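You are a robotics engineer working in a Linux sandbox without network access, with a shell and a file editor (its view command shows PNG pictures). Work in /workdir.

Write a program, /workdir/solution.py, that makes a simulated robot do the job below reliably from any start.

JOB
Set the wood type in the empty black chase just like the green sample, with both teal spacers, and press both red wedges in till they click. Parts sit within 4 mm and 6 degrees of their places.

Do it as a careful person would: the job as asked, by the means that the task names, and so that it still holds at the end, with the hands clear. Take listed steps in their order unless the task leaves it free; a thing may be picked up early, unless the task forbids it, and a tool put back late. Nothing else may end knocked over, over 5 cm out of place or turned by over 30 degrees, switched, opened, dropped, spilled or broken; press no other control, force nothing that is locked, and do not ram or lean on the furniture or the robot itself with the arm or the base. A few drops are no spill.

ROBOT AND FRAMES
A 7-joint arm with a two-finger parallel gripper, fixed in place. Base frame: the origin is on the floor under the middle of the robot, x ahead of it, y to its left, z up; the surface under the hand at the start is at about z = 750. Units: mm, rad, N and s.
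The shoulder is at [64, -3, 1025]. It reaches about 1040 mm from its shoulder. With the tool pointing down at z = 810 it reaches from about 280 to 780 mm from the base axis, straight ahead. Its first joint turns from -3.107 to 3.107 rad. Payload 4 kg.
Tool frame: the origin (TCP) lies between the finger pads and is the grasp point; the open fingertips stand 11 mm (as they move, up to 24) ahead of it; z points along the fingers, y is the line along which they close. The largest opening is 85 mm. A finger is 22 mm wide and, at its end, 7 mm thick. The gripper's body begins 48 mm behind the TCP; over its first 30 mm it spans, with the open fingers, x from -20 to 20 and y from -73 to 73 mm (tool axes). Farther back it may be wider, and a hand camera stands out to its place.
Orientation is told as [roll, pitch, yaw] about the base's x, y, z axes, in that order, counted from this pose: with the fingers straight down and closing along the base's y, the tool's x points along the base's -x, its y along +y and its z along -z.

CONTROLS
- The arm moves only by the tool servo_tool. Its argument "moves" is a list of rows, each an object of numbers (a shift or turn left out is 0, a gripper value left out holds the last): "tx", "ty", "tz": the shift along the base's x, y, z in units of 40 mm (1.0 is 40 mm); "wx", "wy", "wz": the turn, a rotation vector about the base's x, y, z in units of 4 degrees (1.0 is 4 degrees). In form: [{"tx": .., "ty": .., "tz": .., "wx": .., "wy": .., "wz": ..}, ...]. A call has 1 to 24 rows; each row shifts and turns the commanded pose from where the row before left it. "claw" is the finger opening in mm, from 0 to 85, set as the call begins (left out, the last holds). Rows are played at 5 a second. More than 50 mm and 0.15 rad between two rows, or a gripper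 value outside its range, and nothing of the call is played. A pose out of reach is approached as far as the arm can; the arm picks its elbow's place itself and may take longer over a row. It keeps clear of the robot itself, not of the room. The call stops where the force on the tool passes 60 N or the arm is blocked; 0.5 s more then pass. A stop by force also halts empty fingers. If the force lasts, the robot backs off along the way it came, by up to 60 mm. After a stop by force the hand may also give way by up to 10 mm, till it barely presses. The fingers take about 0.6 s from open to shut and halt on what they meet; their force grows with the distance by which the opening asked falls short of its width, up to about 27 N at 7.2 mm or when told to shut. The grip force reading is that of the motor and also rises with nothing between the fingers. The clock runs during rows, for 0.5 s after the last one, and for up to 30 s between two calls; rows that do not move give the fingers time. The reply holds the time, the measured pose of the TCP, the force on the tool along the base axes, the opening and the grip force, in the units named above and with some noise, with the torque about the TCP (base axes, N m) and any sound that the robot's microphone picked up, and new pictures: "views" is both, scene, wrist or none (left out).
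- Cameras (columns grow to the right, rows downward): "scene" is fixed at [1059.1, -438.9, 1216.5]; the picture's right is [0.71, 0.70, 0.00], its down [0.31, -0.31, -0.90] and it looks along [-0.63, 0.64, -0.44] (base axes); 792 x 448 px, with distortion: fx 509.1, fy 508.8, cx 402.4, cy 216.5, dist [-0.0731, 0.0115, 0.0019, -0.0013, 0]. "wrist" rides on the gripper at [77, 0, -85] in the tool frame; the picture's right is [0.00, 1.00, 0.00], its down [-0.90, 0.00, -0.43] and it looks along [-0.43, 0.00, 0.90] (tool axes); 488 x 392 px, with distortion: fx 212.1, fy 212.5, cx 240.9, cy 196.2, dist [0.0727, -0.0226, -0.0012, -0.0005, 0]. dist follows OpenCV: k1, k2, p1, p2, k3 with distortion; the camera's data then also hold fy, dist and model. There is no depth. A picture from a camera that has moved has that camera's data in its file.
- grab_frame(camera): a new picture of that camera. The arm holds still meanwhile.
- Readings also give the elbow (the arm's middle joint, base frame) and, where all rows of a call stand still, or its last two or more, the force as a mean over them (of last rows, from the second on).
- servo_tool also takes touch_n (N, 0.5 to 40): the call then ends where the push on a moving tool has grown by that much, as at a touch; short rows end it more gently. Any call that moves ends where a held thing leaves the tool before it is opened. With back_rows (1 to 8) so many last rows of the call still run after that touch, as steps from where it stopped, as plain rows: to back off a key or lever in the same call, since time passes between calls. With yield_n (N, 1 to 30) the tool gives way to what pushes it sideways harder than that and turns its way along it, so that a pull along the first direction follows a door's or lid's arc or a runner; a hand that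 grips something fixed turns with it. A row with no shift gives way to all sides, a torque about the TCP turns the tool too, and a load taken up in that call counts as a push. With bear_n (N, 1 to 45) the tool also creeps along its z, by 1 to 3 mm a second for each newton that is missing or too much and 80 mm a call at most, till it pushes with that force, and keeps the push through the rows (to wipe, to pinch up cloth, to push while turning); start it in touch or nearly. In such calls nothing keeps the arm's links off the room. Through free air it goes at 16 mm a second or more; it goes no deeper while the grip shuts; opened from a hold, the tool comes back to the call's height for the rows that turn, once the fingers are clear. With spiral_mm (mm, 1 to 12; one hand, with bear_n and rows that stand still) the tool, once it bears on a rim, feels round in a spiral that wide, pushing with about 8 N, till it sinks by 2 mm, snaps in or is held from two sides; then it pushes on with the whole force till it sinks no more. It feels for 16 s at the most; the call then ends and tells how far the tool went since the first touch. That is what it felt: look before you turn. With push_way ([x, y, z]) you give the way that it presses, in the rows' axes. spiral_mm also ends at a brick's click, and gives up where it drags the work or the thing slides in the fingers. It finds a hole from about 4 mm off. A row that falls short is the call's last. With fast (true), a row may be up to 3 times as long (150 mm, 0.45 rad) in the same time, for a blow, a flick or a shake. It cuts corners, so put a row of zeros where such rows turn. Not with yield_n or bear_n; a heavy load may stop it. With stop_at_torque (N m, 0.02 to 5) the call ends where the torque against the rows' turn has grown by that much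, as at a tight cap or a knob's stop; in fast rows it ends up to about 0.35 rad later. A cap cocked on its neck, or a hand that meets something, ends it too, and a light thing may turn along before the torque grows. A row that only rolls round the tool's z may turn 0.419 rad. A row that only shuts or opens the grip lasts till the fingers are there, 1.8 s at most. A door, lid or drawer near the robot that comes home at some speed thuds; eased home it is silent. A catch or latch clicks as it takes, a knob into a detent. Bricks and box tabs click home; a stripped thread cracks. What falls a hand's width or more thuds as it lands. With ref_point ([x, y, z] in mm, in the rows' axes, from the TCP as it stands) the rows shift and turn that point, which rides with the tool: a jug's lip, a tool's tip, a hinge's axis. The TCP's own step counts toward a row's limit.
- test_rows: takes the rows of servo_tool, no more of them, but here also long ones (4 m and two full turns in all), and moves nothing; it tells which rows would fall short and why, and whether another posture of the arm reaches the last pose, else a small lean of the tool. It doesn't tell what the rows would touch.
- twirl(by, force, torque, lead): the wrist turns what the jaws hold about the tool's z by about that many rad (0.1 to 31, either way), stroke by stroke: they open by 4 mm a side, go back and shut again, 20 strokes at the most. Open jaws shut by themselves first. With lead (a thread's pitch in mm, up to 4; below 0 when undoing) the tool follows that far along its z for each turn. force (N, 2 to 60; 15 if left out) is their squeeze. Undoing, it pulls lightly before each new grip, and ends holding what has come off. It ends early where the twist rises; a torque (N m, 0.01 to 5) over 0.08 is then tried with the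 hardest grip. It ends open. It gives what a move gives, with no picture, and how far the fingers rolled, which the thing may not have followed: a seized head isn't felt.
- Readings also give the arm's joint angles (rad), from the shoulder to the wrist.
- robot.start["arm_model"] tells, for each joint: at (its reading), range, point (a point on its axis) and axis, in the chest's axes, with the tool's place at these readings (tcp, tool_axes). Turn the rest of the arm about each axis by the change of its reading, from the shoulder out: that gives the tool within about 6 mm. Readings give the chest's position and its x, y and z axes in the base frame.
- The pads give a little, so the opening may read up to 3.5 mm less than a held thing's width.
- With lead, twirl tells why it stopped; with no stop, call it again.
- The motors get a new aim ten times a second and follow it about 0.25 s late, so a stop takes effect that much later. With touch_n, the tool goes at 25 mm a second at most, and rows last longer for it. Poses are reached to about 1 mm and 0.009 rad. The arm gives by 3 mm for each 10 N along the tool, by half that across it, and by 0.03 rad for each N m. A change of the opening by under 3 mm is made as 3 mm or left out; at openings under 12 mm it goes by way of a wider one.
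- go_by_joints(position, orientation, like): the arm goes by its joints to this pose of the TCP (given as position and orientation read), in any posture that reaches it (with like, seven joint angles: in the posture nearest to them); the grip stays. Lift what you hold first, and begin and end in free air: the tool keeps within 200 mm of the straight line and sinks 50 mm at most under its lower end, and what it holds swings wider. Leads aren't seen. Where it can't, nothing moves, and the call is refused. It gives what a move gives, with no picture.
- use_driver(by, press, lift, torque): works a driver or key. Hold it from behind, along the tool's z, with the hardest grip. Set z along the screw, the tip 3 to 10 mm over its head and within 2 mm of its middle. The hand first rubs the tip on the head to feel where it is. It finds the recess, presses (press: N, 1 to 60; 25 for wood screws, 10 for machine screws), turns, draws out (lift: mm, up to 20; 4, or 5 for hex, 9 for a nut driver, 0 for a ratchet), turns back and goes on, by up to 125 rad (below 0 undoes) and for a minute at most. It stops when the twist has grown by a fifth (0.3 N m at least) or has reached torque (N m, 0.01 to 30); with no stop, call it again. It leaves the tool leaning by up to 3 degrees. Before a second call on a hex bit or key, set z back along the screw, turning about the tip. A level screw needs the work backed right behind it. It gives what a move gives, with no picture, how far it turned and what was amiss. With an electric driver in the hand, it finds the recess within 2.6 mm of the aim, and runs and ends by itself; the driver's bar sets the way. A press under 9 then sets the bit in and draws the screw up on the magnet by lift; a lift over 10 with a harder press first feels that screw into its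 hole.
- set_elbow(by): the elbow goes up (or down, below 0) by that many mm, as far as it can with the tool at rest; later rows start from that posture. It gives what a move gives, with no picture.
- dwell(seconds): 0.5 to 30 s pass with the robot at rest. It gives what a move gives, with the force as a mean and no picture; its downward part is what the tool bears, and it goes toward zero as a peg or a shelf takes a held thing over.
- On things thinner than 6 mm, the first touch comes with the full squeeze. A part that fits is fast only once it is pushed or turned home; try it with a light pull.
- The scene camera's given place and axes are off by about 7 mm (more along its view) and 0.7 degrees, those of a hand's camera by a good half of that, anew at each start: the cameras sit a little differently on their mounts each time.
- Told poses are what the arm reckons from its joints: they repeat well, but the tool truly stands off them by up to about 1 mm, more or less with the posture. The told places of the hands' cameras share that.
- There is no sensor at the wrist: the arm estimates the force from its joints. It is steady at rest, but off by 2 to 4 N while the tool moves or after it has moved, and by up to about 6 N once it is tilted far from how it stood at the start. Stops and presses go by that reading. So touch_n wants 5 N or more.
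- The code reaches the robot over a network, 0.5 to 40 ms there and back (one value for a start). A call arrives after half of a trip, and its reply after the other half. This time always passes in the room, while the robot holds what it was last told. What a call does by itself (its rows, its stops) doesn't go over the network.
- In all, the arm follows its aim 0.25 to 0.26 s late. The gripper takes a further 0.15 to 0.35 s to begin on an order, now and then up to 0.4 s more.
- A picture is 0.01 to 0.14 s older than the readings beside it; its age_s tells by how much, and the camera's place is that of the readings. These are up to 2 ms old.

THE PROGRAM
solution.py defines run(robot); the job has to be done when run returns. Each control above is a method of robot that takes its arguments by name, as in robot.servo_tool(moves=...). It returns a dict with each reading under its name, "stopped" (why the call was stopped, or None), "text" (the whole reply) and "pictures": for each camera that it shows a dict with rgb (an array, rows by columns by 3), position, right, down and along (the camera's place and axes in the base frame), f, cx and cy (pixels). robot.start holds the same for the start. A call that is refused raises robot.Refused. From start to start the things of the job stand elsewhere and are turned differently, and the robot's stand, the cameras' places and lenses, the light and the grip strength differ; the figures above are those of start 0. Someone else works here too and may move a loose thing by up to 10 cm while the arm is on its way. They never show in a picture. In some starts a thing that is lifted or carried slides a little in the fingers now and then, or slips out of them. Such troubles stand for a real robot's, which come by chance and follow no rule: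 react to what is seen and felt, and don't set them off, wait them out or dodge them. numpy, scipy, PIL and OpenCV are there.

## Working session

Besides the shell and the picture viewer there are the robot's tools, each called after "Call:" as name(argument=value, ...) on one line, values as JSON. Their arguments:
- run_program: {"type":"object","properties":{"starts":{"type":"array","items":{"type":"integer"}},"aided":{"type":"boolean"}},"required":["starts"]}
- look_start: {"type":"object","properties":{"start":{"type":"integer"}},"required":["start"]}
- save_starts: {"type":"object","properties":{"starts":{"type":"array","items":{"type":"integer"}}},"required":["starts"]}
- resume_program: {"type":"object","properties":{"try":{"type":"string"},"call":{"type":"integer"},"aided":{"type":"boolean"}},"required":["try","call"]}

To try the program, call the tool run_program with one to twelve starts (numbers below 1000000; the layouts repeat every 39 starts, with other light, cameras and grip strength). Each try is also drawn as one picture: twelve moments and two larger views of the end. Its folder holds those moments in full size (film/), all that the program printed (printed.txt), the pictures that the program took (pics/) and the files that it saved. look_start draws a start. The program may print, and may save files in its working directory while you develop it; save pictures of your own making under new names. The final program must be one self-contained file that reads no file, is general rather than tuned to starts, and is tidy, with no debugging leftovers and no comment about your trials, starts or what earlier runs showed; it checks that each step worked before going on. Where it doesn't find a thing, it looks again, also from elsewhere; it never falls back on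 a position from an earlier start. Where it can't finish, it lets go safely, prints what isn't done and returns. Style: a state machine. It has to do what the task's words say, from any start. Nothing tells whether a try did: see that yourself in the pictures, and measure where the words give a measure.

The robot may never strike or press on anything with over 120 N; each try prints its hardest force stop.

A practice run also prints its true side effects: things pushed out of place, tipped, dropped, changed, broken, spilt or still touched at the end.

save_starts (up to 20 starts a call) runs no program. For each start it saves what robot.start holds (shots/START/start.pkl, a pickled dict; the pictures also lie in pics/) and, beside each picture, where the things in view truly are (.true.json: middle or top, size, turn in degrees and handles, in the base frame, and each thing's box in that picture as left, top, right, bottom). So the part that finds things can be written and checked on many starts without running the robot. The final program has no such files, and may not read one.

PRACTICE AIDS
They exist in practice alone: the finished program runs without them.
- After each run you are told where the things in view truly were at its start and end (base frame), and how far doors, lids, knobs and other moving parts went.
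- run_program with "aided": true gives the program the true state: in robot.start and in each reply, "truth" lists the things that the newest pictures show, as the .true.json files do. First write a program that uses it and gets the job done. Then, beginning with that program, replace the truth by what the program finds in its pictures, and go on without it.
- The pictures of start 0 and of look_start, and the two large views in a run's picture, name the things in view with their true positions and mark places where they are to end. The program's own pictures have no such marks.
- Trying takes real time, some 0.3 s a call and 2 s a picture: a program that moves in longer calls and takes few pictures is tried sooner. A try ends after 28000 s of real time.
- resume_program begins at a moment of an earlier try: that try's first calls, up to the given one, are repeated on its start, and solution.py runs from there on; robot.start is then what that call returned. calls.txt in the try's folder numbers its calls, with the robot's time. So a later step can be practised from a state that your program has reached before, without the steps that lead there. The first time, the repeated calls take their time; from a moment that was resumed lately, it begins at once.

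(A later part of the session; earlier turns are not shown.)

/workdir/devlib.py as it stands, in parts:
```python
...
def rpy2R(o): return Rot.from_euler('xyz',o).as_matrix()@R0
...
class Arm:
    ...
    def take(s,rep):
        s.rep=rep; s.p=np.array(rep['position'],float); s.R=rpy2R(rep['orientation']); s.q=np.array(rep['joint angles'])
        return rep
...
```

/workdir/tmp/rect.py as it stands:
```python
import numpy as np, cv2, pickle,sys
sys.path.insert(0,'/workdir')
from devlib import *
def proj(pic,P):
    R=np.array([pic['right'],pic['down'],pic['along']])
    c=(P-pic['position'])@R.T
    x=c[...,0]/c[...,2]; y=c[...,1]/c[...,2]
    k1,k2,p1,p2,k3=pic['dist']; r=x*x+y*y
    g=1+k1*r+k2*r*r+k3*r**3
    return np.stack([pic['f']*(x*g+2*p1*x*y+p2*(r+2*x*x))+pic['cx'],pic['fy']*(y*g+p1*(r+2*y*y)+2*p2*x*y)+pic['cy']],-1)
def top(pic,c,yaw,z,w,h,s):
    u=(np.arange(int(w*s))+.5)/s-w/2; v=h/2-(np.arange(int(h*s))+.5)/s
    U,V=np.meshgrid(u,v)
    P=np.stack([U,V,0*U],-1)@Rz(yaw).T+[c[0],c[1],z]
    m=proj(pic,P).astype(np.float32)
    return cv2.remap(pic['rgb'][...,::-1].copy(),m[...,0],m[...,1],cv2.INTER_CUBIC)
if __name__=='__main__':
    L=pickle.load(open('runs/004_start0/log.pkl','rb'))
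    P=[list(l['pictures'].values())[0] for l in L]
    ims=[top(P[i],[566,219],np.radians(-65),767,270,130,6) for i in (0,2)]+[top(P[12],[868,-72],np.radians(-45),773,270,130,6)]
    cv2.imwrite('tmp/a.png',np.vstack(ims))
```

Call:
run_program(starts=[20], aided=true)

```text
start 20: the program ran to its end; ended at 35 s after 31 calls; force stops 0; side effects: none; picture: runs/009_start20/film.png
truly, at the start (base frame, mm): black chase middle [644.0, 152.0, 758.0], turned -50.0 degrees; letter d block middle [513.0, 342.0, 762.0], turned -47.0 degrees; letter g block middle [499.0, 420.0, 762.0], turned -137.0 degrees; letter s block middle [458.0, 252.0, 762.0], turned 72.0 degrees; letter a block middle [229.0, 424.0, 762.0], turned -32.0 degrees; letter n block middle [359.0, 235.0, 762.0], turned -129.0 degrees; letter e block middle [334.0, 304.0, 762.0], turned -35.0 degrees; letter r block middle [432.0, 205.0, 762.0], turned 37.0 degrees; spacing block middle [772.0, 36.0, 760.0], turned 35.0 degrees; spacing stick middle [566.0, 74.0, 760.0], turned 131.0 degrees; red wedge middle [836.0, 93.0, 756.0], turned -9.0 degrees; red wedge middle [710.0, -70.0, 756.0], turned -98.0 degrees; red flat brush middle [760.0, 251.0, 758.0], turned -41.0 degrees; green sample chase middle [903.0, -108.0, 776.0], turned -45.0 degrees
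truly, at the end (base frame, mm): black chase middle [644.0, 152.0, 758.0], turned -50.0 degrees; letter s block middle [458.0, 252.0, 762.0], turned 72.0 degrees; letter a block middle [229.0, 424.0, 762.0], turned -32.0 degrees; letter n block middle [359.0, 235.0, 762.0], turned -129.0 degrees; letter e block middle [334.0, 304.0, 762.0], turned -35.0 degrees; letter r block middle [432.0, 205.0, 762.0], turned 37.0 degrees; spacing block middle [772.0, 36.0, 760.0], turned 35.0 degrees; spacing stick middle [566.0, 74.0, 760.0], turned 131.0 degrees; red wedge middle [836.0, 93.0, 756.0], turned -9.0 degrees; red wedge middle [710.0, -70.0, 756.0], turned -98.0 degrees; green sample chase middle [903.0, -108.0, 776.0], turned -45.0 degrees
[ 778.4 -537.4 1094.2] [-0.3057  0.903  -0.3019]
[ 686.69 -266.5   975.  ]
go [ 686.7 -266.5  975. ] -> [ 687.7 -266.5  975. ] err [ 1.01 -0.    0.  ] [0.0047 0.0016 0.0002] q [-0.4    1.11   0.045  0.227 -0.045  1.808  0.737] F [-0.5, 1.3, -0.8] t 12.0
go [ 686.7 -266.5  975. ] -> [ 686.1 -266.5  974.9] err [-0.59 -0.   -0.1 ] [0.0006 0.0044 0.0014] q [-0.412  1.103 -0.066  0.246  0.061  1.796  2.293] F [-0.5, 0.6, -0.6] t 17.2
go [ 686.7 -266.5  975. ] -> [ 686.1 -266.4  975. ] err [-0.59  0.1   0.  ] [ 0.0035 -0.0041 -0.0016] q [-0.415  1.086 -0.07   0.286  0.058  1.768  2.29 ] F [-0.5, 1.5, -0.5] t 20.7
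go [ 686.7 -266.5  975. ] -> [ 687.  -266.4  975.1] err [0.31 0.1  0.1 ] [-0.0073 -0.0004  0.0004] q [-0.408  1.091 -0.065  0.272  0.065  1.777  2.29 ] F [-0.7, 0.1, -1.6] t 24.2
go [ 686.7 -266.5  975. ] -> [ 686.6 -266.7  974.9] err [-0.09 -0.2  -0.1 ] [ 0.0013  0.0025 -0.0006] q [-0.412  1.105 -0.066  0.244  0.061  1.798  2.292] F [-1.1, 1.0, -1.3] t 27.7
go [ 686.7 -266.5  975. ] -> [ 686.3 -266.4  974.2] err [-0.39  0.1  -0.8 ] [ 0.      0.001  -0.6684] q [-0.496  1.185 -1.197  0.243  1.121  1.861  3.06 ] F [-0.5, -0.2, -0.2] t 33.1
```

```bash
cd /workdir; D=$(ls -d runs/* | tail -1); echo $D; rm tmp/a.png; python3 - <<E
import pickle,cv2,numpy as np,sys
sys.path.insert(0,'tmp')
from rect import *
L=pickle.load(open('$D/log.pkl','rb'))
ims=[]
for k,l in enumerate([l for l in L if l['pic']['f']>300]):
    if k in (4,5): continue
    R=rpy2R(l['rep']['orientation']);p=np.array(l['rep']['position']);s=4
    u=(np.arange(240*s)+.5)/s-120; v=(np.arange(200*s)+.5)/s-160
    U,V=np.meshgrid(u,v)
    P=(np.stack([U,0*U,V],-1) if k==0 else np.stack([0*U,U,V],-1))@R.T+p
    m=proj(l['pic'],P).astype(np.float32)
    im=cv2.remap((255*(l['pic']['rgb'][...,::-1]/255.)**.55).astype(np.uint8),m[...,0],m[...,1],cv2.INTER_CUBIC)
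    for x in range(-120,121,20): cv2.line(im,((x+120)*s,0),((x+120)*s,800),(0,255,255),1); cv2.putText(im,str(x),((x+120)*s,15),0,.5,(0,0,255))
    for z in range(-160,41,20): cv2.line(im,(0,(z+160)*s),(960,(z+160)*s),(0,255,255),1); cv2.putText(im,str(z),(0,(z+160)*s),0,.5,(0,0,255))
    ims.append(im)
cv2.imwrite('tmp/a.png',np.vstack([np.hstack(ims[:2]),np.hstack(ims[2:])]))
E
```

```text
runs/009_start20
```

View /workdir/tmp/a.png

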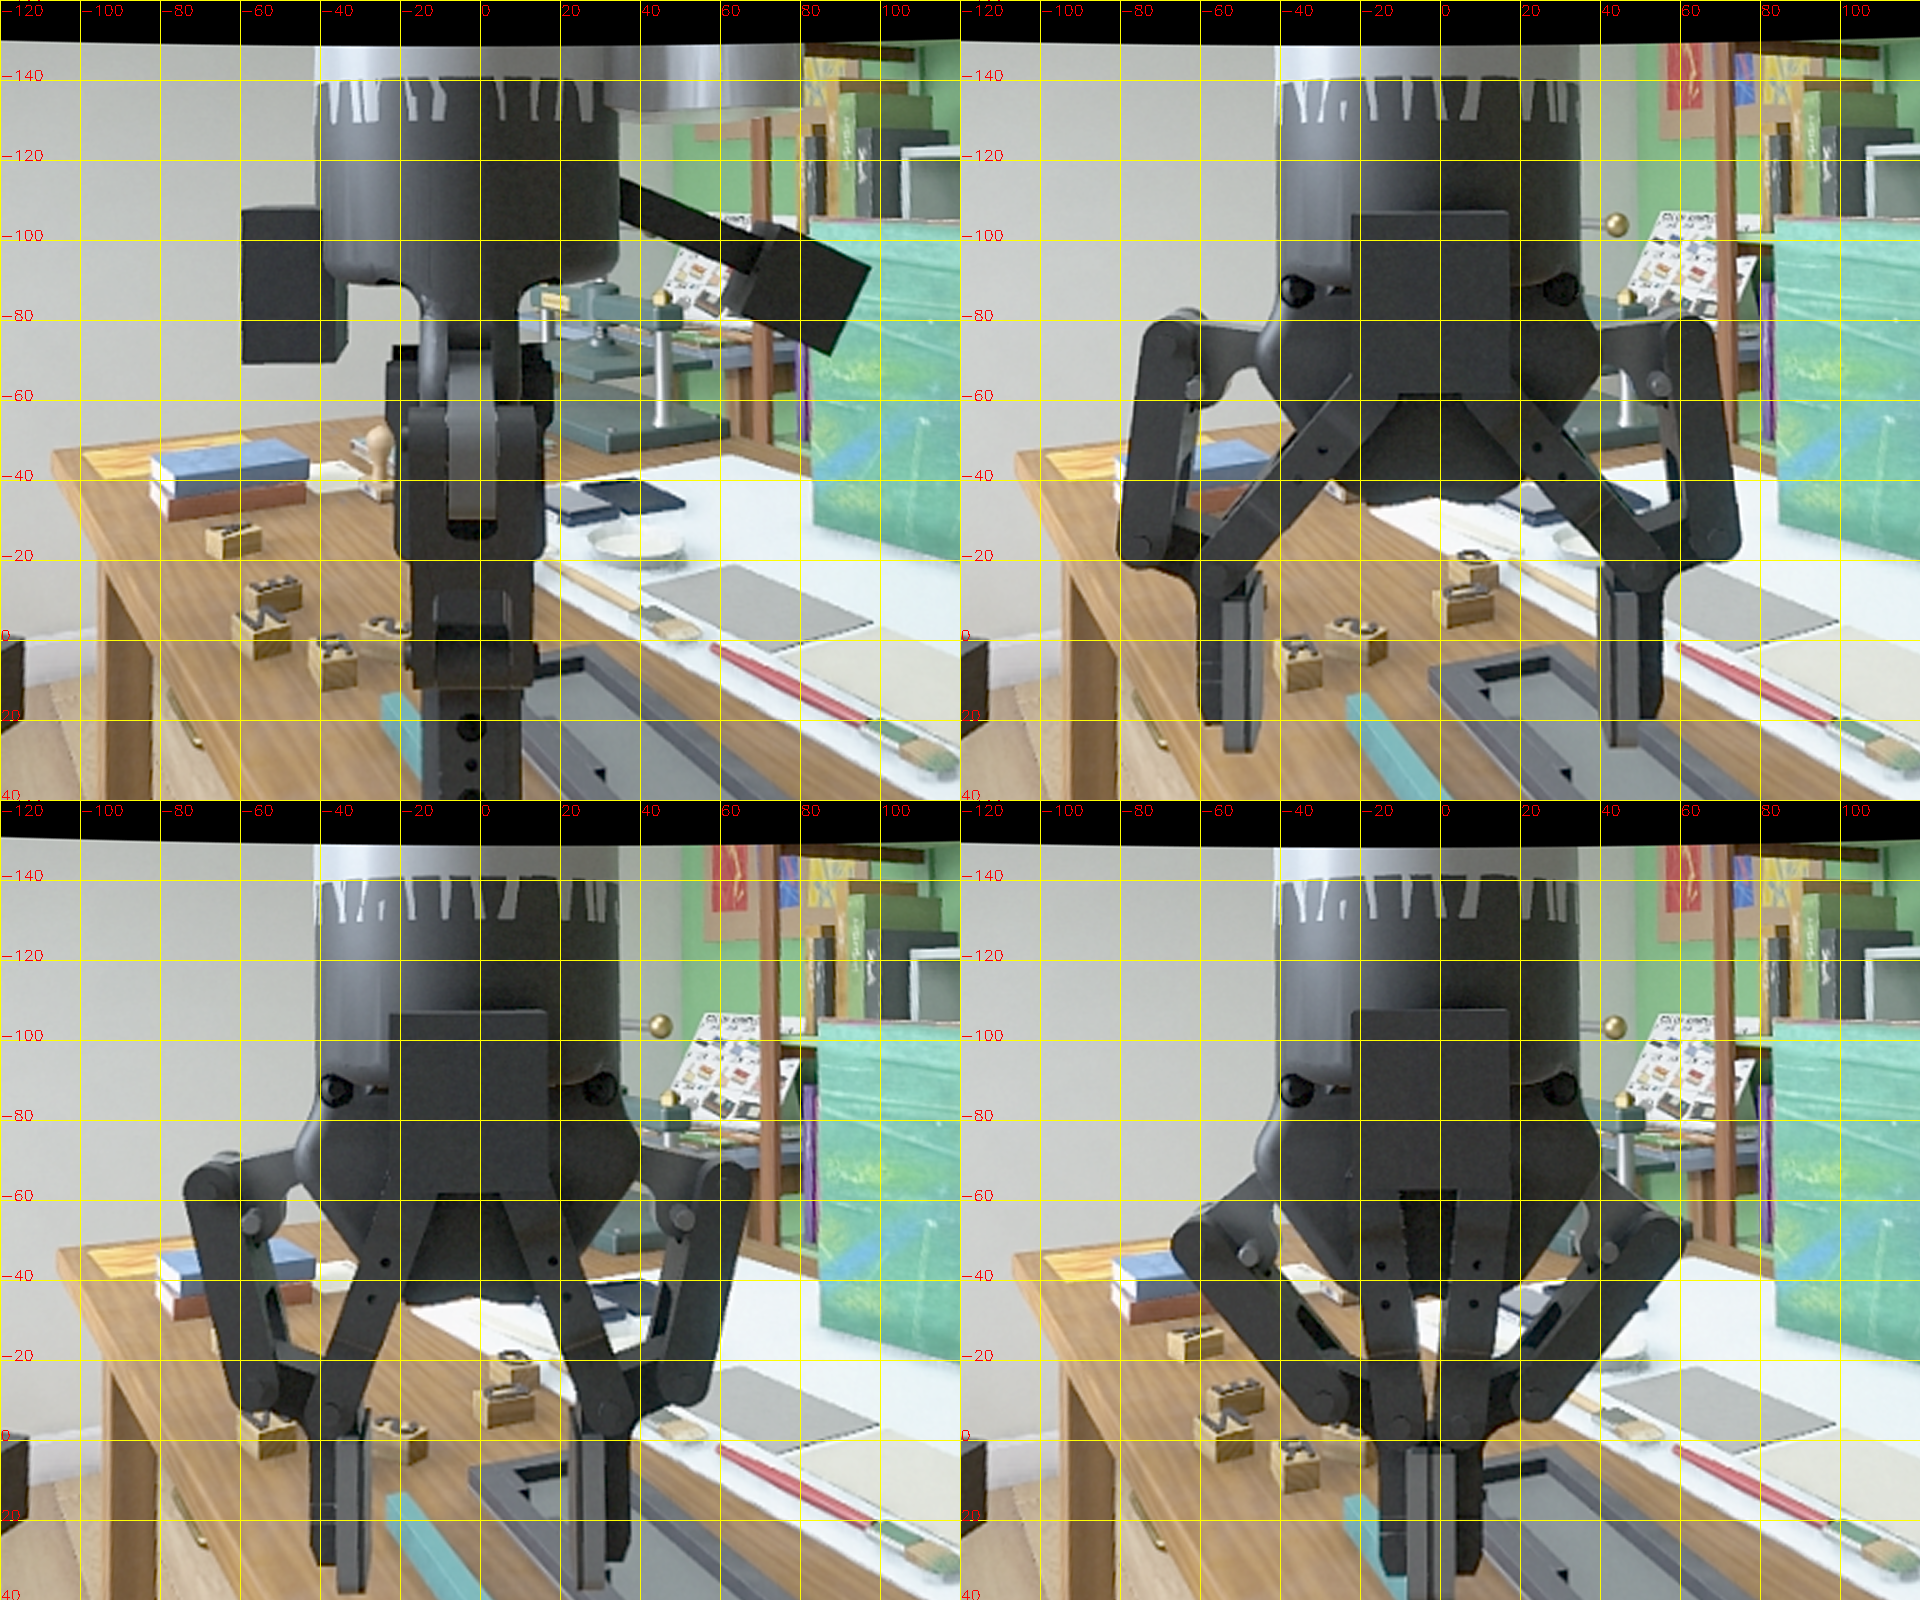

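```bash
cd /workdir; mkdir -p src; cat > src/a_geom.py <<'E'
# ---------------------------------------------------------------- geometry

def turn(vector):
    """Rotation matrix, or a stack of them, of a rotation vector."""
    return Rotation.from_rotvec(vector).as_matrix()


def turn_vector(matrix):
    return Rotation.from_matrix(matrix).as_rotvec()


def frame(position=(0, 0, 0), rotation=None):
    pose = np.eye(4)
    pose[:3, 3] = position
    if rotation is not None:
        pose[:3, :3] = rotation
    return pose


def shift(x=0.0, y=0.0, z=0.0):
    return frame((x, y, z))


def spin(x=0.0, y=0.0, z=0.0):
    return frame(rotation=turn([x, y, z]))


def twist(vector):
    """Pose, or a stack of poses, of [shift, rotation vector]."""
    vector = np.asarray(vector, float)
    pose = np.zeros(vector.shape[:-1] + (4, 4))
    pose[..., :3, :3] = turn(vector[..., 3:])
    pose[..., :3, 3] = vector[..., :3]
    pose[..., 3, 3] = 1
    return pose


def untwist(pose):
    return np.r_[pose[:3, 3], turn_vector(pose[:3, :3])]


def carry(pose, points):
    """Points of a frame as seen from its parent; pose may be a stack."""
    return points @ np.swapaxes(pose[..., :3, :3], -1, -2) + (
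        pose[..., None, :3, 3] if pose.ndim > 2 else pose[:3, 3])


def unit(vectors):
    return vectors / np.maximum(norm(vectors, axis=-1, keepdims=True), 1e-9)


def wrap(angle):
    return (angle + np.pi) % (2 * np.pi) - np.pi


def heading(pose):
    return np.arctan2(pose[1, 0], pose[0, 0])


def grid(*axes):
    return np.stack(np.meshgrid(*axes, indexing="ij"), -1).reshape(-1, len(axes))


def span(half, step):
    count = int(round(half / step))
    return np.arange(-count, count + 1) * step


class Solid:
    """A convex prism: an outline in two axes, drawn out along the third."""

    def __init__(self, outline, low, high, axis=2):
        outline = np.array(outline, float)
        near, far = (np.insert(outline, axis, end, axis=1) for end in (low, high))
        self.corners = np.vstack([near, far])
        self.lines = loop(near) + loop(far) + list(zip(near, far))
        self.planes = np.unique(ConvexHull(self.corners).equations.round(6), axis=0)

    def depth(self, points):
        """How far the points lie inside; below zero outside."""
        return -(points @ self.planes[:, :3].T + self.planes[:, 3]).max(-1)

    def hides(self, points, eye, margin):
        start = points @ self.planes[:, :3].T + self.planes[:, 3] - margin
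        rate = (eye - points) @ self.planes[:, :3].T
        rate[np.abs(rate) < 1e-9] = 1e-9
        cross = -start / rate
        return np.where(rate < 0, cross, 0).max(1).clip(0) < np.where(rate > 0, cross, 1).min(1)


def loop(points):
    return list(zip(points, np.roll(points, -1, 0)))


def box(x0, x1, y0, y1, z0, z1):
    return Solid([(x0, y0), (x1, y0), (x1, y1), (x0, y1)], z0, z1)


def level(outline, z):
    return loop(np.insert(np.array(outline, float), 2, z, axis=1))


def sample_lines(lines, step):
    """Points along the lines, with each one's direction and its line's number."""
    points, ways, numbers = [], [], []
    for number, (a, b) in enumerate(lines):
        count = max(1, int(round(norm(b - a) / step)))
        points += [a + (b - a) * (k + 0.5) / count for k in range(count)]
        ways += [unit(b - a)] * count
        numbers += [number] * count
    return np.array(points), np.array(ways), np.array(numbers)


class Shape:
    """A rigid thing: the solids that fill it and the edges that show in pictures."""

    def __init__(self, solids, lines, step=2.5):
        self.solids = solids
        self.points, self.ways, self.numbers = sample_lines(lines, step)
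        self.corners = np.vstack([solid.corners for solid in solids])
        self.size = np.ptp(self.corners, axis=0)
        self.middle = (self.corners.max(0) + self.corners.min(0)) / 2
E
cat > src/c_view.py <<'E'
# ---------------------------------------------------------------- pictures

class View:
    """One picture of the hand camera, with the pose it was taken from."""

    def __init__(self, picture, gap, mount):
        self.image = np.asarray(picture["rgb"], np.float32)
        axes = np.array([picture["right"], picture["down"], picture["along"]], float).T
        self.told = frame(picture["position"], Rotation.from_matrix(axes).as_matrix())
        self.tool = self.told @ inv(CAMERA)
        self.focal = np.array([picture["f"], picture.get("fy", picture["f"])], float)
        self.centre = np.array([picture["cx"], picture["cy"]], float)
        self.dist = np.array(picture.get("dist", [0] * 5), float)
        self.gap = gap
        self.mount = mount

    @property
    def pose(self):
        return self.told @ self.mount

    @property
    def eye(self):
        return self.pose[:3, 3]

    def project(self, points):
        local = carry(inv(self.pose), points)
        flat = local[..., :2] / np.maximum(local[..., 2:], 1.0)
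        x, y = flat[..., 0].clip(-1.8, 1.8), flat[..., 1].clip(-1.5, 1.5)
        k1, k2, p1, p2, k3 = self.dist
        r2 = np.minimum(x * x + y * y, 2.6)
        gain = 1 + r2 * (k1 + r2 * (k2 + r2 * k3))
        return np.stack([x * gain + 2 * p1 * x * y + p2 * (r2 + 2 * x * x),
                         y * gain + p1 * (r2 + 2 * y * y) + 2 * p2 * x * y],
                        -1) * self.focal + self.centre

    def pixels(self, spots, source=None, mode=cv2.INTER_CUBIC):
        spots = spots.astype(np.float32)
        return cv2.remap(self.image if source is None else source, spots[..., 0], spots[..., 1],
                         mode, borderMode=cv2.BORDER_REPLICATE)

    @cached_property
    def clear(self):
        """Mask of the pixels that the hand leaves free."""
        mask = np.zeros(self.image.shape[:2], np.uint8)
        mask[3:-3, 3:-3] = 1
        for solid in finger_solids(self.gap):
            points = sample_lines(solid.lines, 6.0)[0]
            points = carry(self.tool, np.vstack([points, solid.corners]))
            spots = self.project(points[carry(inv(self.pose), points)[:, 2] > 15])
            cv2.fillConvexPoly(mask, cv2.convexHull(spots.round().astype(np.int32)), 0)
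        return mask

    def look_up(self, table, spots):
        columns = np.rint(spots[..., 0]).astype(int).clip(0, table.shape[1] - 1)
        rows = np.rint(spots[..., 1]).astype(int).clip(0, table.shape[0] - 1)
        return table[rows, columns]

    def sees(self, points, blockers=()):
        """Which points are in the picture, hidden neither by the hand nor by (shape, pose)s."""
        spots = self.project(points)
        height, width = self.image.shape[:2]
        seen = ((spots > 4) & (spots < [width - 5, height - 5])).all(-1)
        groups = [(finger_solids(self.gap), self.tool, 1.2)]
        groups += [(shape.solids, pose, -0.05) for shape, pose in blockers]
        for solids, pose, margin in groups:
            back = inv(pose)
            local, eye = carry(back, points), carry(back, self.eye)
            for solid in solids:
                seen[seen] = ~solid.hides(local[seen], eye, margin)
        return seen

    @cached_property
    def slopes(self):
        """Direction of the colour edges, of length 1 where they are strong."""
        smooth = cv2.GaussianBlur(self.image, (0, 0), 0.9)
        dx, dy = (cv2.Sobel(smooth, -1, *order) / 8 for order in ((1, 0), (0, 1)))
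        xx, xy, yy = (dx * dx).sum(2), (dx * dy).sum(2), (dy * dy).sum(2)
        angle = 0.5 * np.arctan2(2 * xy, xx - yy)
        power = np.hypot(2 * xy, xx - yy)
        strength = power / (power + 36) * self.clear
        return np.dstack([np.cos(angle), np.sin(angle)]) * strength[..., None]

    def normals(self, points, ways):
        spots = self.project(points)
        along = unit(self.project(points + 0.5 * ways) - spots)
        return spots, along[..., ::-1] * [1, -1]

    def edges_near(self, spots, normals, reach):
        """Offset of the nearest strong edge along each normal, and its contrast."""
        steps = span(reach + 1, 0.5)
        line = spots[:, None] + steps[:, None] * normals[:, None]
        along = (normals[:, ::-1] * [1, -1])[:, None]
        profile = sum(self.pixels(line + k * along) for k in (-1, 0, 1)) / 3
        slope = norm(profile[:, 2:] - profile[:, :-2], axis=2)
        left, mid, right = slope[:, :-2], slope[:, 1:-1], slope[:, 2:]
        worth = np.where((mid >= left) & (mid > right), np.sqrt(mid), 0)
        worth = worth * np.exp(-0.5 * (steps[2:-2] / reach) ** 2)
        best = np.arange(len(spots)), worth.argmax(1)
        bend = np.minimum(left[best] - 2 * mid[best] + right[best], -1e-6)
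        offset = steps[2:-2][best[1]] + 0.25 * (left[best] - right[best]) / bend
        found = worth[best] > 0
        return np.where(found, offset, 0), np.where(found, mid[best], 0)


Fit = namedtuple("Fit", "pose support count spread")


def edge_matches(view, shape, pose, blockers, reach):
    """The shape's visible edge points, matched to the edges of the picture."""
    points = carry(pose, shape.points)
    chosen = np.flatnonzero(view.sees(points, [(shape, pose), *blockers]))
    if len(chosen) < 4:
        return None
    spots, normals = view.normals(points[chosen], shape.ways[chosen] @ pose[:3, :3].T)
    offset, contrast = view.edges_near(spots, normals, reach)
    weight = (contrast ** 2 / (contrast ** 2 + 12 ** 2)) * (contrast > 4)
    a, b = cKDTree(spots).query_pairs(4.0, output_type="ndarray").T
    apart = np.abs(((spots[a] - spots[b]) * normals[a]).sum(1))
    crowded = ((shape.numbers[chosen[a]] != shape.numbers[chosen[b]]) & (apart > 0.6)
               & (apart < 2.6) & (np.abs((normals[a] * normals[b]).sum(1)) > 0.97))
    weight[np.r_[a[crowded], b[crowded]]] *= 0.15
    return chosen, normals, offset, weight


def fit(shape, pose, views, doubt, blockers=(), reaches=(3, 2, 1.5, 1.2), anchor=None, axes=None):
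    """Move a shape till its edges lie on those in the pictures.

    doubt holds six standard deviations (shifts, turns) about the anchor pose, along the axes
    of the frame `axes`: by default the base's axes at the shape's middle.
    """
    anchor = pose if anchor is None else anchor
    axes = frame(carry(anchor, shape.middle)) if axes is None else axes
    back = inv(axes)
    prior = np.diag(1 / np.array(doubt, float) ** 2)
    for reach in reaches:
        rows, gaps, weights = [np.zeros((0, 6))], [np.zeros(0)], [np.zeros(0)]
        for view in views:
            matches = edge_matches(view, shape, pose, blockers, reach)
            if matches is not None:
                chosen, normals, offset, weight = matches
                points = carry(pose, shape.points[chosen])
                moved = view.project(carry(axes @ NUDGES @ back, points)) - view.project(points)
                rows.append((moved * normals).sum(2).T / NUDGE_SIZES)
                gaps.append(offset)
                weights.append(weight)
        rows, gaps, weights = np.vstack(rows), np.concatenate(gaps), np.concatenate(weights)
        drift = untwist(back @ pose @ inv(anchor) @ axes)
        step = np.zeros(6)
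        for softness in (0.6, 0.4, 0.3, 0.3):
            trust = weights / (1 + ((gaps - rows @ step) / (softness * reach)) ** 2) ** 2 / 0.5 ** 2
            normal = rows.T @ (rows * trust[:, None]) + prior
            step = np.linalg.solve(normal, rows.T @ (trust * gaps) - prior @ drift)
        pose = axes @ twist(step) @ back @ pose
    hits = (np.abs(gaps - rows @ step) < 0.7) & (weights > 0.02)
    return Fit(pose, hits.mean() if len(hits) else 0.0, len(hits), np.sqrt(np.diag(inv(normal))))


def edge_score(view, shape, poses, seen):
    """For each of a stack of poses, how well the edge points `seen` lie on the picture's edges."""
    ways = shape.ways[seen] @ np.swapaxes(poses[:, :3, :3], 1, 2)
    spots, normals = view.normals(carry(poses, shape.points[seen]), ways)
    slopes = view.look_up(view.slopes, spots)
    return ((slopes * normals).sum(2) ** 4 / np.maximum((slopes ** 2).sum(2), 1e-3) ** 1.5).sum(1)
E
cat > src/b_model.py <<'E'
CAMERA = frame((77, 0, -85), Rotation.from_matrix(np.array(
    [[0, 1, 0], [-0.903, 0, -0.43], [-0.43, 0, 0.903]]).T).as_matrix())
NUDGE_SIZES = np.array([0.1] * 3 + [0.001] * 3)
NUDGES = twist(np.diag(NUDGE_SIZES))


def fingertip(gap):
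    """How far the fingertips stand ahead of the TCP at an opening."""
    return 11 + 55.4 * (np.sqrt(1 - (gap / 114.3 - 0.085) ** 2) - 0.752)


@lru_cache(maxsize=None)
def _finger_solids(gap):
    half, tip = gap / 2, fingertip(gap)
    solids = [box(-20, 20, -44, 44, -105, -48)]
    for side in (-1, 1):
        solids += [
            box(-11, 11, side * half, side * (half + 7), tip - 38, tip),
            box(-8, 8, side * (half + 7), side * (half + 13), tip - 38, tip - 6),
            Solid([(side * y, z) for y, z in ((half + 1, tip - 42), (half + 12, tip - 37), (half + 33, tip - 43),
                                             (0.15 * gap + 64, tip - 108), (5, -80))], -20, 20, axis=0)]
    return solids


def finger_solids(gap):
    return _finger_solids(round(gap))
E
cat > src/head.py <<'E'
from collections import namedtuple
from functools import cached_property, lru_cache

import cv2
import numpy as np
from numpy.linalg import inv, norm
from scipy.optimize import least_squares
from scipy.spatial import ConvexHull, cKDTree
from scipy.spatial.transform import Rotation
E
cat > tmp/common.py <<'E'
import glob,json,pickle,sys,os,time
for f in ('head','a_geom','b_model','c_view'): exec(open(f'/workdir/src/{f}.py').read())
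np.set_printoptions(suppress=True,linewidth=200,precision=3)
def loadpic(f):
    p=json.load(open(f[:-4]+'.json')); p['rgb']=cv2.imread(f)[...,::-1].copy(); return p
def overlay(view,items,s=2,mask=True):
    im=cv2.resize(view.image[...,::-1].astype(np.uint8),None,fx=s,fy=s,interpolation=cv2.INTER_CUBIC)
    if mask:
        for c in cv2.findContours(view.clear,cv2.RETR_LIST,cv2.CHAIN_APPROX_NONE)[0]: cv2.polylines(im,[c*s],True,(255,0,255),1)
    for shape,pose in items:
        P=carry(pose,shape.points); P=P[view.sees(P,items)]
        for u in view.project(P): cv2.circle(im,tuple(np.rint(((u+.5)*s-.5)*8).astype(int).tolist()),8,(0,255,0),-1,cv2.LINE_AA,3)
    return im
def tile(ims,nc,out='/workdir/tmp/a.png'):
    ims=list(ims); H=max(i.shape[0] for i in ims);W=max(i.shape[1] for i in ims)
    ims=[np.pad(i,((0,H-i.shape[0]),(0,W-i.shape[1]),(0,0))) for i in ims]
    while len(ims)%nc: ims.append(np.zeros_like(ims[0]))
    cv2.imwrite(out,np.vstack([np.hstack(ims[i:i+nc]) for i in range(0,len(ims),nc)]))
E
cat > tmp/chasefit.py <<'E'
exec(open('/workdir/tmp/common.py').read())
def chase(d):
    X,Y,x,yb,yf,yl,p0,p1,h,fl=d
    inner=[(-x,yb),(x,yb),(x,yl),(p1,yl),(p1,yf),(p0,yf),(p0,yl),(-p0,yl),(-p0,yf),(-p1,yf),(-p1,yl),(-x,yl)]
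    solids=[box(-X,X,yb,Y,0,h),box(-X,X,-Y,yf,0,h),box(-X,-x,-Y,Y,0,h),box(x,X,-Y,Y,0,h),box(-p0,p0,-Y,yl,0,h),box(p1,X,-Y,yl,0,h),box(-X,-p1,-Y,yl,0,h)]
    return Shape(solids,level([(-X,-Y),(X,-Y),(X,Y),(-X,Y)],h)+level(inner,h)+level(inner,fl),3.0)
d0=np.array([121,51,105,35,-35,-26,34.5,75.5,17,3.])
fs=sorted(glob.glob('/workdir/runs/008_start0/pics/*wrist.png'))[1:]
mount=np.eye(4)
V=[View(loadpic(f),85,mount) for f in fs[:16]]
T=shift(566,219,750)@spin(z=np.radians(-65))
sh=chase(d0)
def solo(sh,v,T):
    seen=np.flatnonzero(v.sees(carry(T,sh.points),[(sh,T)]))[::4]
    g=grid(span(7,1),span(7,1),span(6,1.5),[0],[0],span(.012,.012)); P=T@twist(g)
    return fit(sh,P[edge_score(v,sh,P,seen).argmax()],[v],[10,10,10,.03,.03,.1],reaches=(4,3,2,1.5,1.2,1.2))
F=[solo(sh,v,T) for v in V]
for f in F: print(untwist(inv(T)@f.pose)*[1,1,1,57.3,57.3,57.3],round(f.support,2),f.count,f.spread*[1,1,1,57.3,57.3,57.3])
C=[inv(v.pose)@f.pose for v,f in zip(V,F)]
pts=np.array([[x,y,17] for x in (-60,60) for y in (-40,40)])
def res(x): return np.concatenate([(carry(v.told@twist(x[:6])@c,pts)-carry(T@twist(x[6:]),pts)).ravel() for v,c in zip(V,C)]+[x[:3]/4*.3])
r=least_squares(res,np.zeros(12),loss='soft_l1',f_scale=.5); print(r.x)
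mount[:]=twist(r.x[:6]); T=T@twist(r.x[6:])
F=[fit(sh,T,[v],[10,10,10,.03,.03,.1]) for v in V]
for f in F: print(untwist(inv(T)@f.pose)*[1,1,1,57.3,57.3,57.3],round(f.support,2),f.count)
pickle.dump((mount,T,[f.pose for f in F]),open('/workdir/tmp/cal.pkl','wb'))
tile([overlay(V[i],[(sh,F[i].pose)]) for i in (0,5,9,14)],2)
E
time python3 tmp/chasefit.py
```

```text
[ 0.47  -4.798 -3.987  0.157 -0.218  0.122] 0.88 569 [0.047 0.067 0.098 0.126 0.19  0.033]
[-6.425 -2.06  -3.923 -0.263  0.295  0.179] 0.81 536 [0.07  0.12  0.071 0.116 0.11  0.046]
[-3.655  5.919 -3.499  0.693  0.427  0.166] 0.86 568 [0.053 0.072 0.108 0.137 0.234 0.032]
[ 3.599  2.642 -3.681  0.765  0.001  0.219] 0.82 535 [0.054 0.089 0.07  0.093 0.113 0.036]
[ 1.62   5.15  -4.424  1.122  0.754  0.529] 0.79 457 [0.077 0.075 0.107 0.09  0.101 0.039]
[-4.946  1.637 -6.59  -2.451  0.465  0.165] 0.78 455 [0.045 0.108 0.184 0.114 0.208 0.032]
[-5.089 -5.381 -5.217 -1.379 -0.38   0.439] 0.74 462 [0.083 0.082 0.137 0.101 0.123 0.043]
[ 3.345 -2.416 -4.108  0.072 -0.312  0.116] 0.82 448 [0.039 0.073 0.093 0.061 0.132 0.031]
[ 3.113  2.294 -4.086  0.083 -0.161  0.093] 0.7 354 [0.068 0.069 0.103 0.084 0.108 0.055]
[ 0.416 -4.524 -3.978 -0.947 -0.144  0.11 ] 0.8 365 [0.046 0.048 0.11  0.11  0.232 0.034]
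[-7.437 -2.748 -6.739 -2.422  0.165  0.199] 0.84 396 [0.047 0.07  0.121 0.088 0.162 0.027]
[-4.005  5.448 -5.719  0.134  0.844  0.316] 0.8 323 [0.062 0.107 0.119 0.123 0.147 0.042]
[ 3.472  2.648 -3.77  -0.474 -0.032  0.103] 0.71 347 [0.068 0.073 0.118 0.093 0.12  0.041]
[-4.197  5.475 -3.486 -0.605  0.557  0.077] 0.76 329 [0.059 0.051 0.142 0.192 0.291 0.041]
[-4.912 -2.663 -6.265 -2.537  0.256  0.164] 0.83 363 [0.042 0.082 0.126 0.103 0.166 0.03 ]
[ 1.139 -3.965 -5.467 -0.391 -0.649 -0.07 ] 0.81 328 [0.061 0.113 0.097 0.103 0.144 0.043]
[ 4.542  0.227 -1.39   0.009  0.004 -0.001 -1.57   0.322 -3.705 -0.004  0.002  0.006]
[-0.399  0.096  0.54   0.562  0.187 -0.047] 0.88 569
[0.334 0.078 0.575 0.526 0.004 0.017] 0.82 536
[ 0.353  0.376  0.981  0.792 -0.211 -0.002] 0.86 568
[-0.048 -0.134  0.839  0.496  0.024  0.051] 0.81 535
[ 0.59   0.011 -0.127  0.87   0.409  0.366] 0.78 452
[ 0.897 -0.484 -0.384 -0.307  0.246 -0.223] 0.77 455
[-0.894 -0.922 -1.022 -0.644 -0.219  0.213] 0.76 459
[ 0.072 -0.108  0.252  0.082  0.057 -0.05 ] 0.82 455
[-0.229  0.223  0.076 -0.353  0.023  0.084] 0.69 349
[-0.138  0.281 -0.021 -0.557  0.248 -0.058] 0.81 367
[-0.96  -0.764 -1.959 -1.647 -0.087  0.025] 0.84 399
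[-0.333  0.409 -0.511  0.238  0.154  0.154] 0.8 326
[ 0.068  0.02   0.774 -0.77  -0.093 -0.078] 0.75 356
[ 0.157  0.016  0.375 -0.511 -0.208 -0.071] 0.83 355
[ 1.56  -1.084 -1.748 -1.755  0.006 -0.006] 0.84 364
[ 0.58   0.433 -0.258  0.004 -0.217 -0.228] 0.81 331
real	0m4.818s
user	0m4.288s
sys	0m0.543s
```

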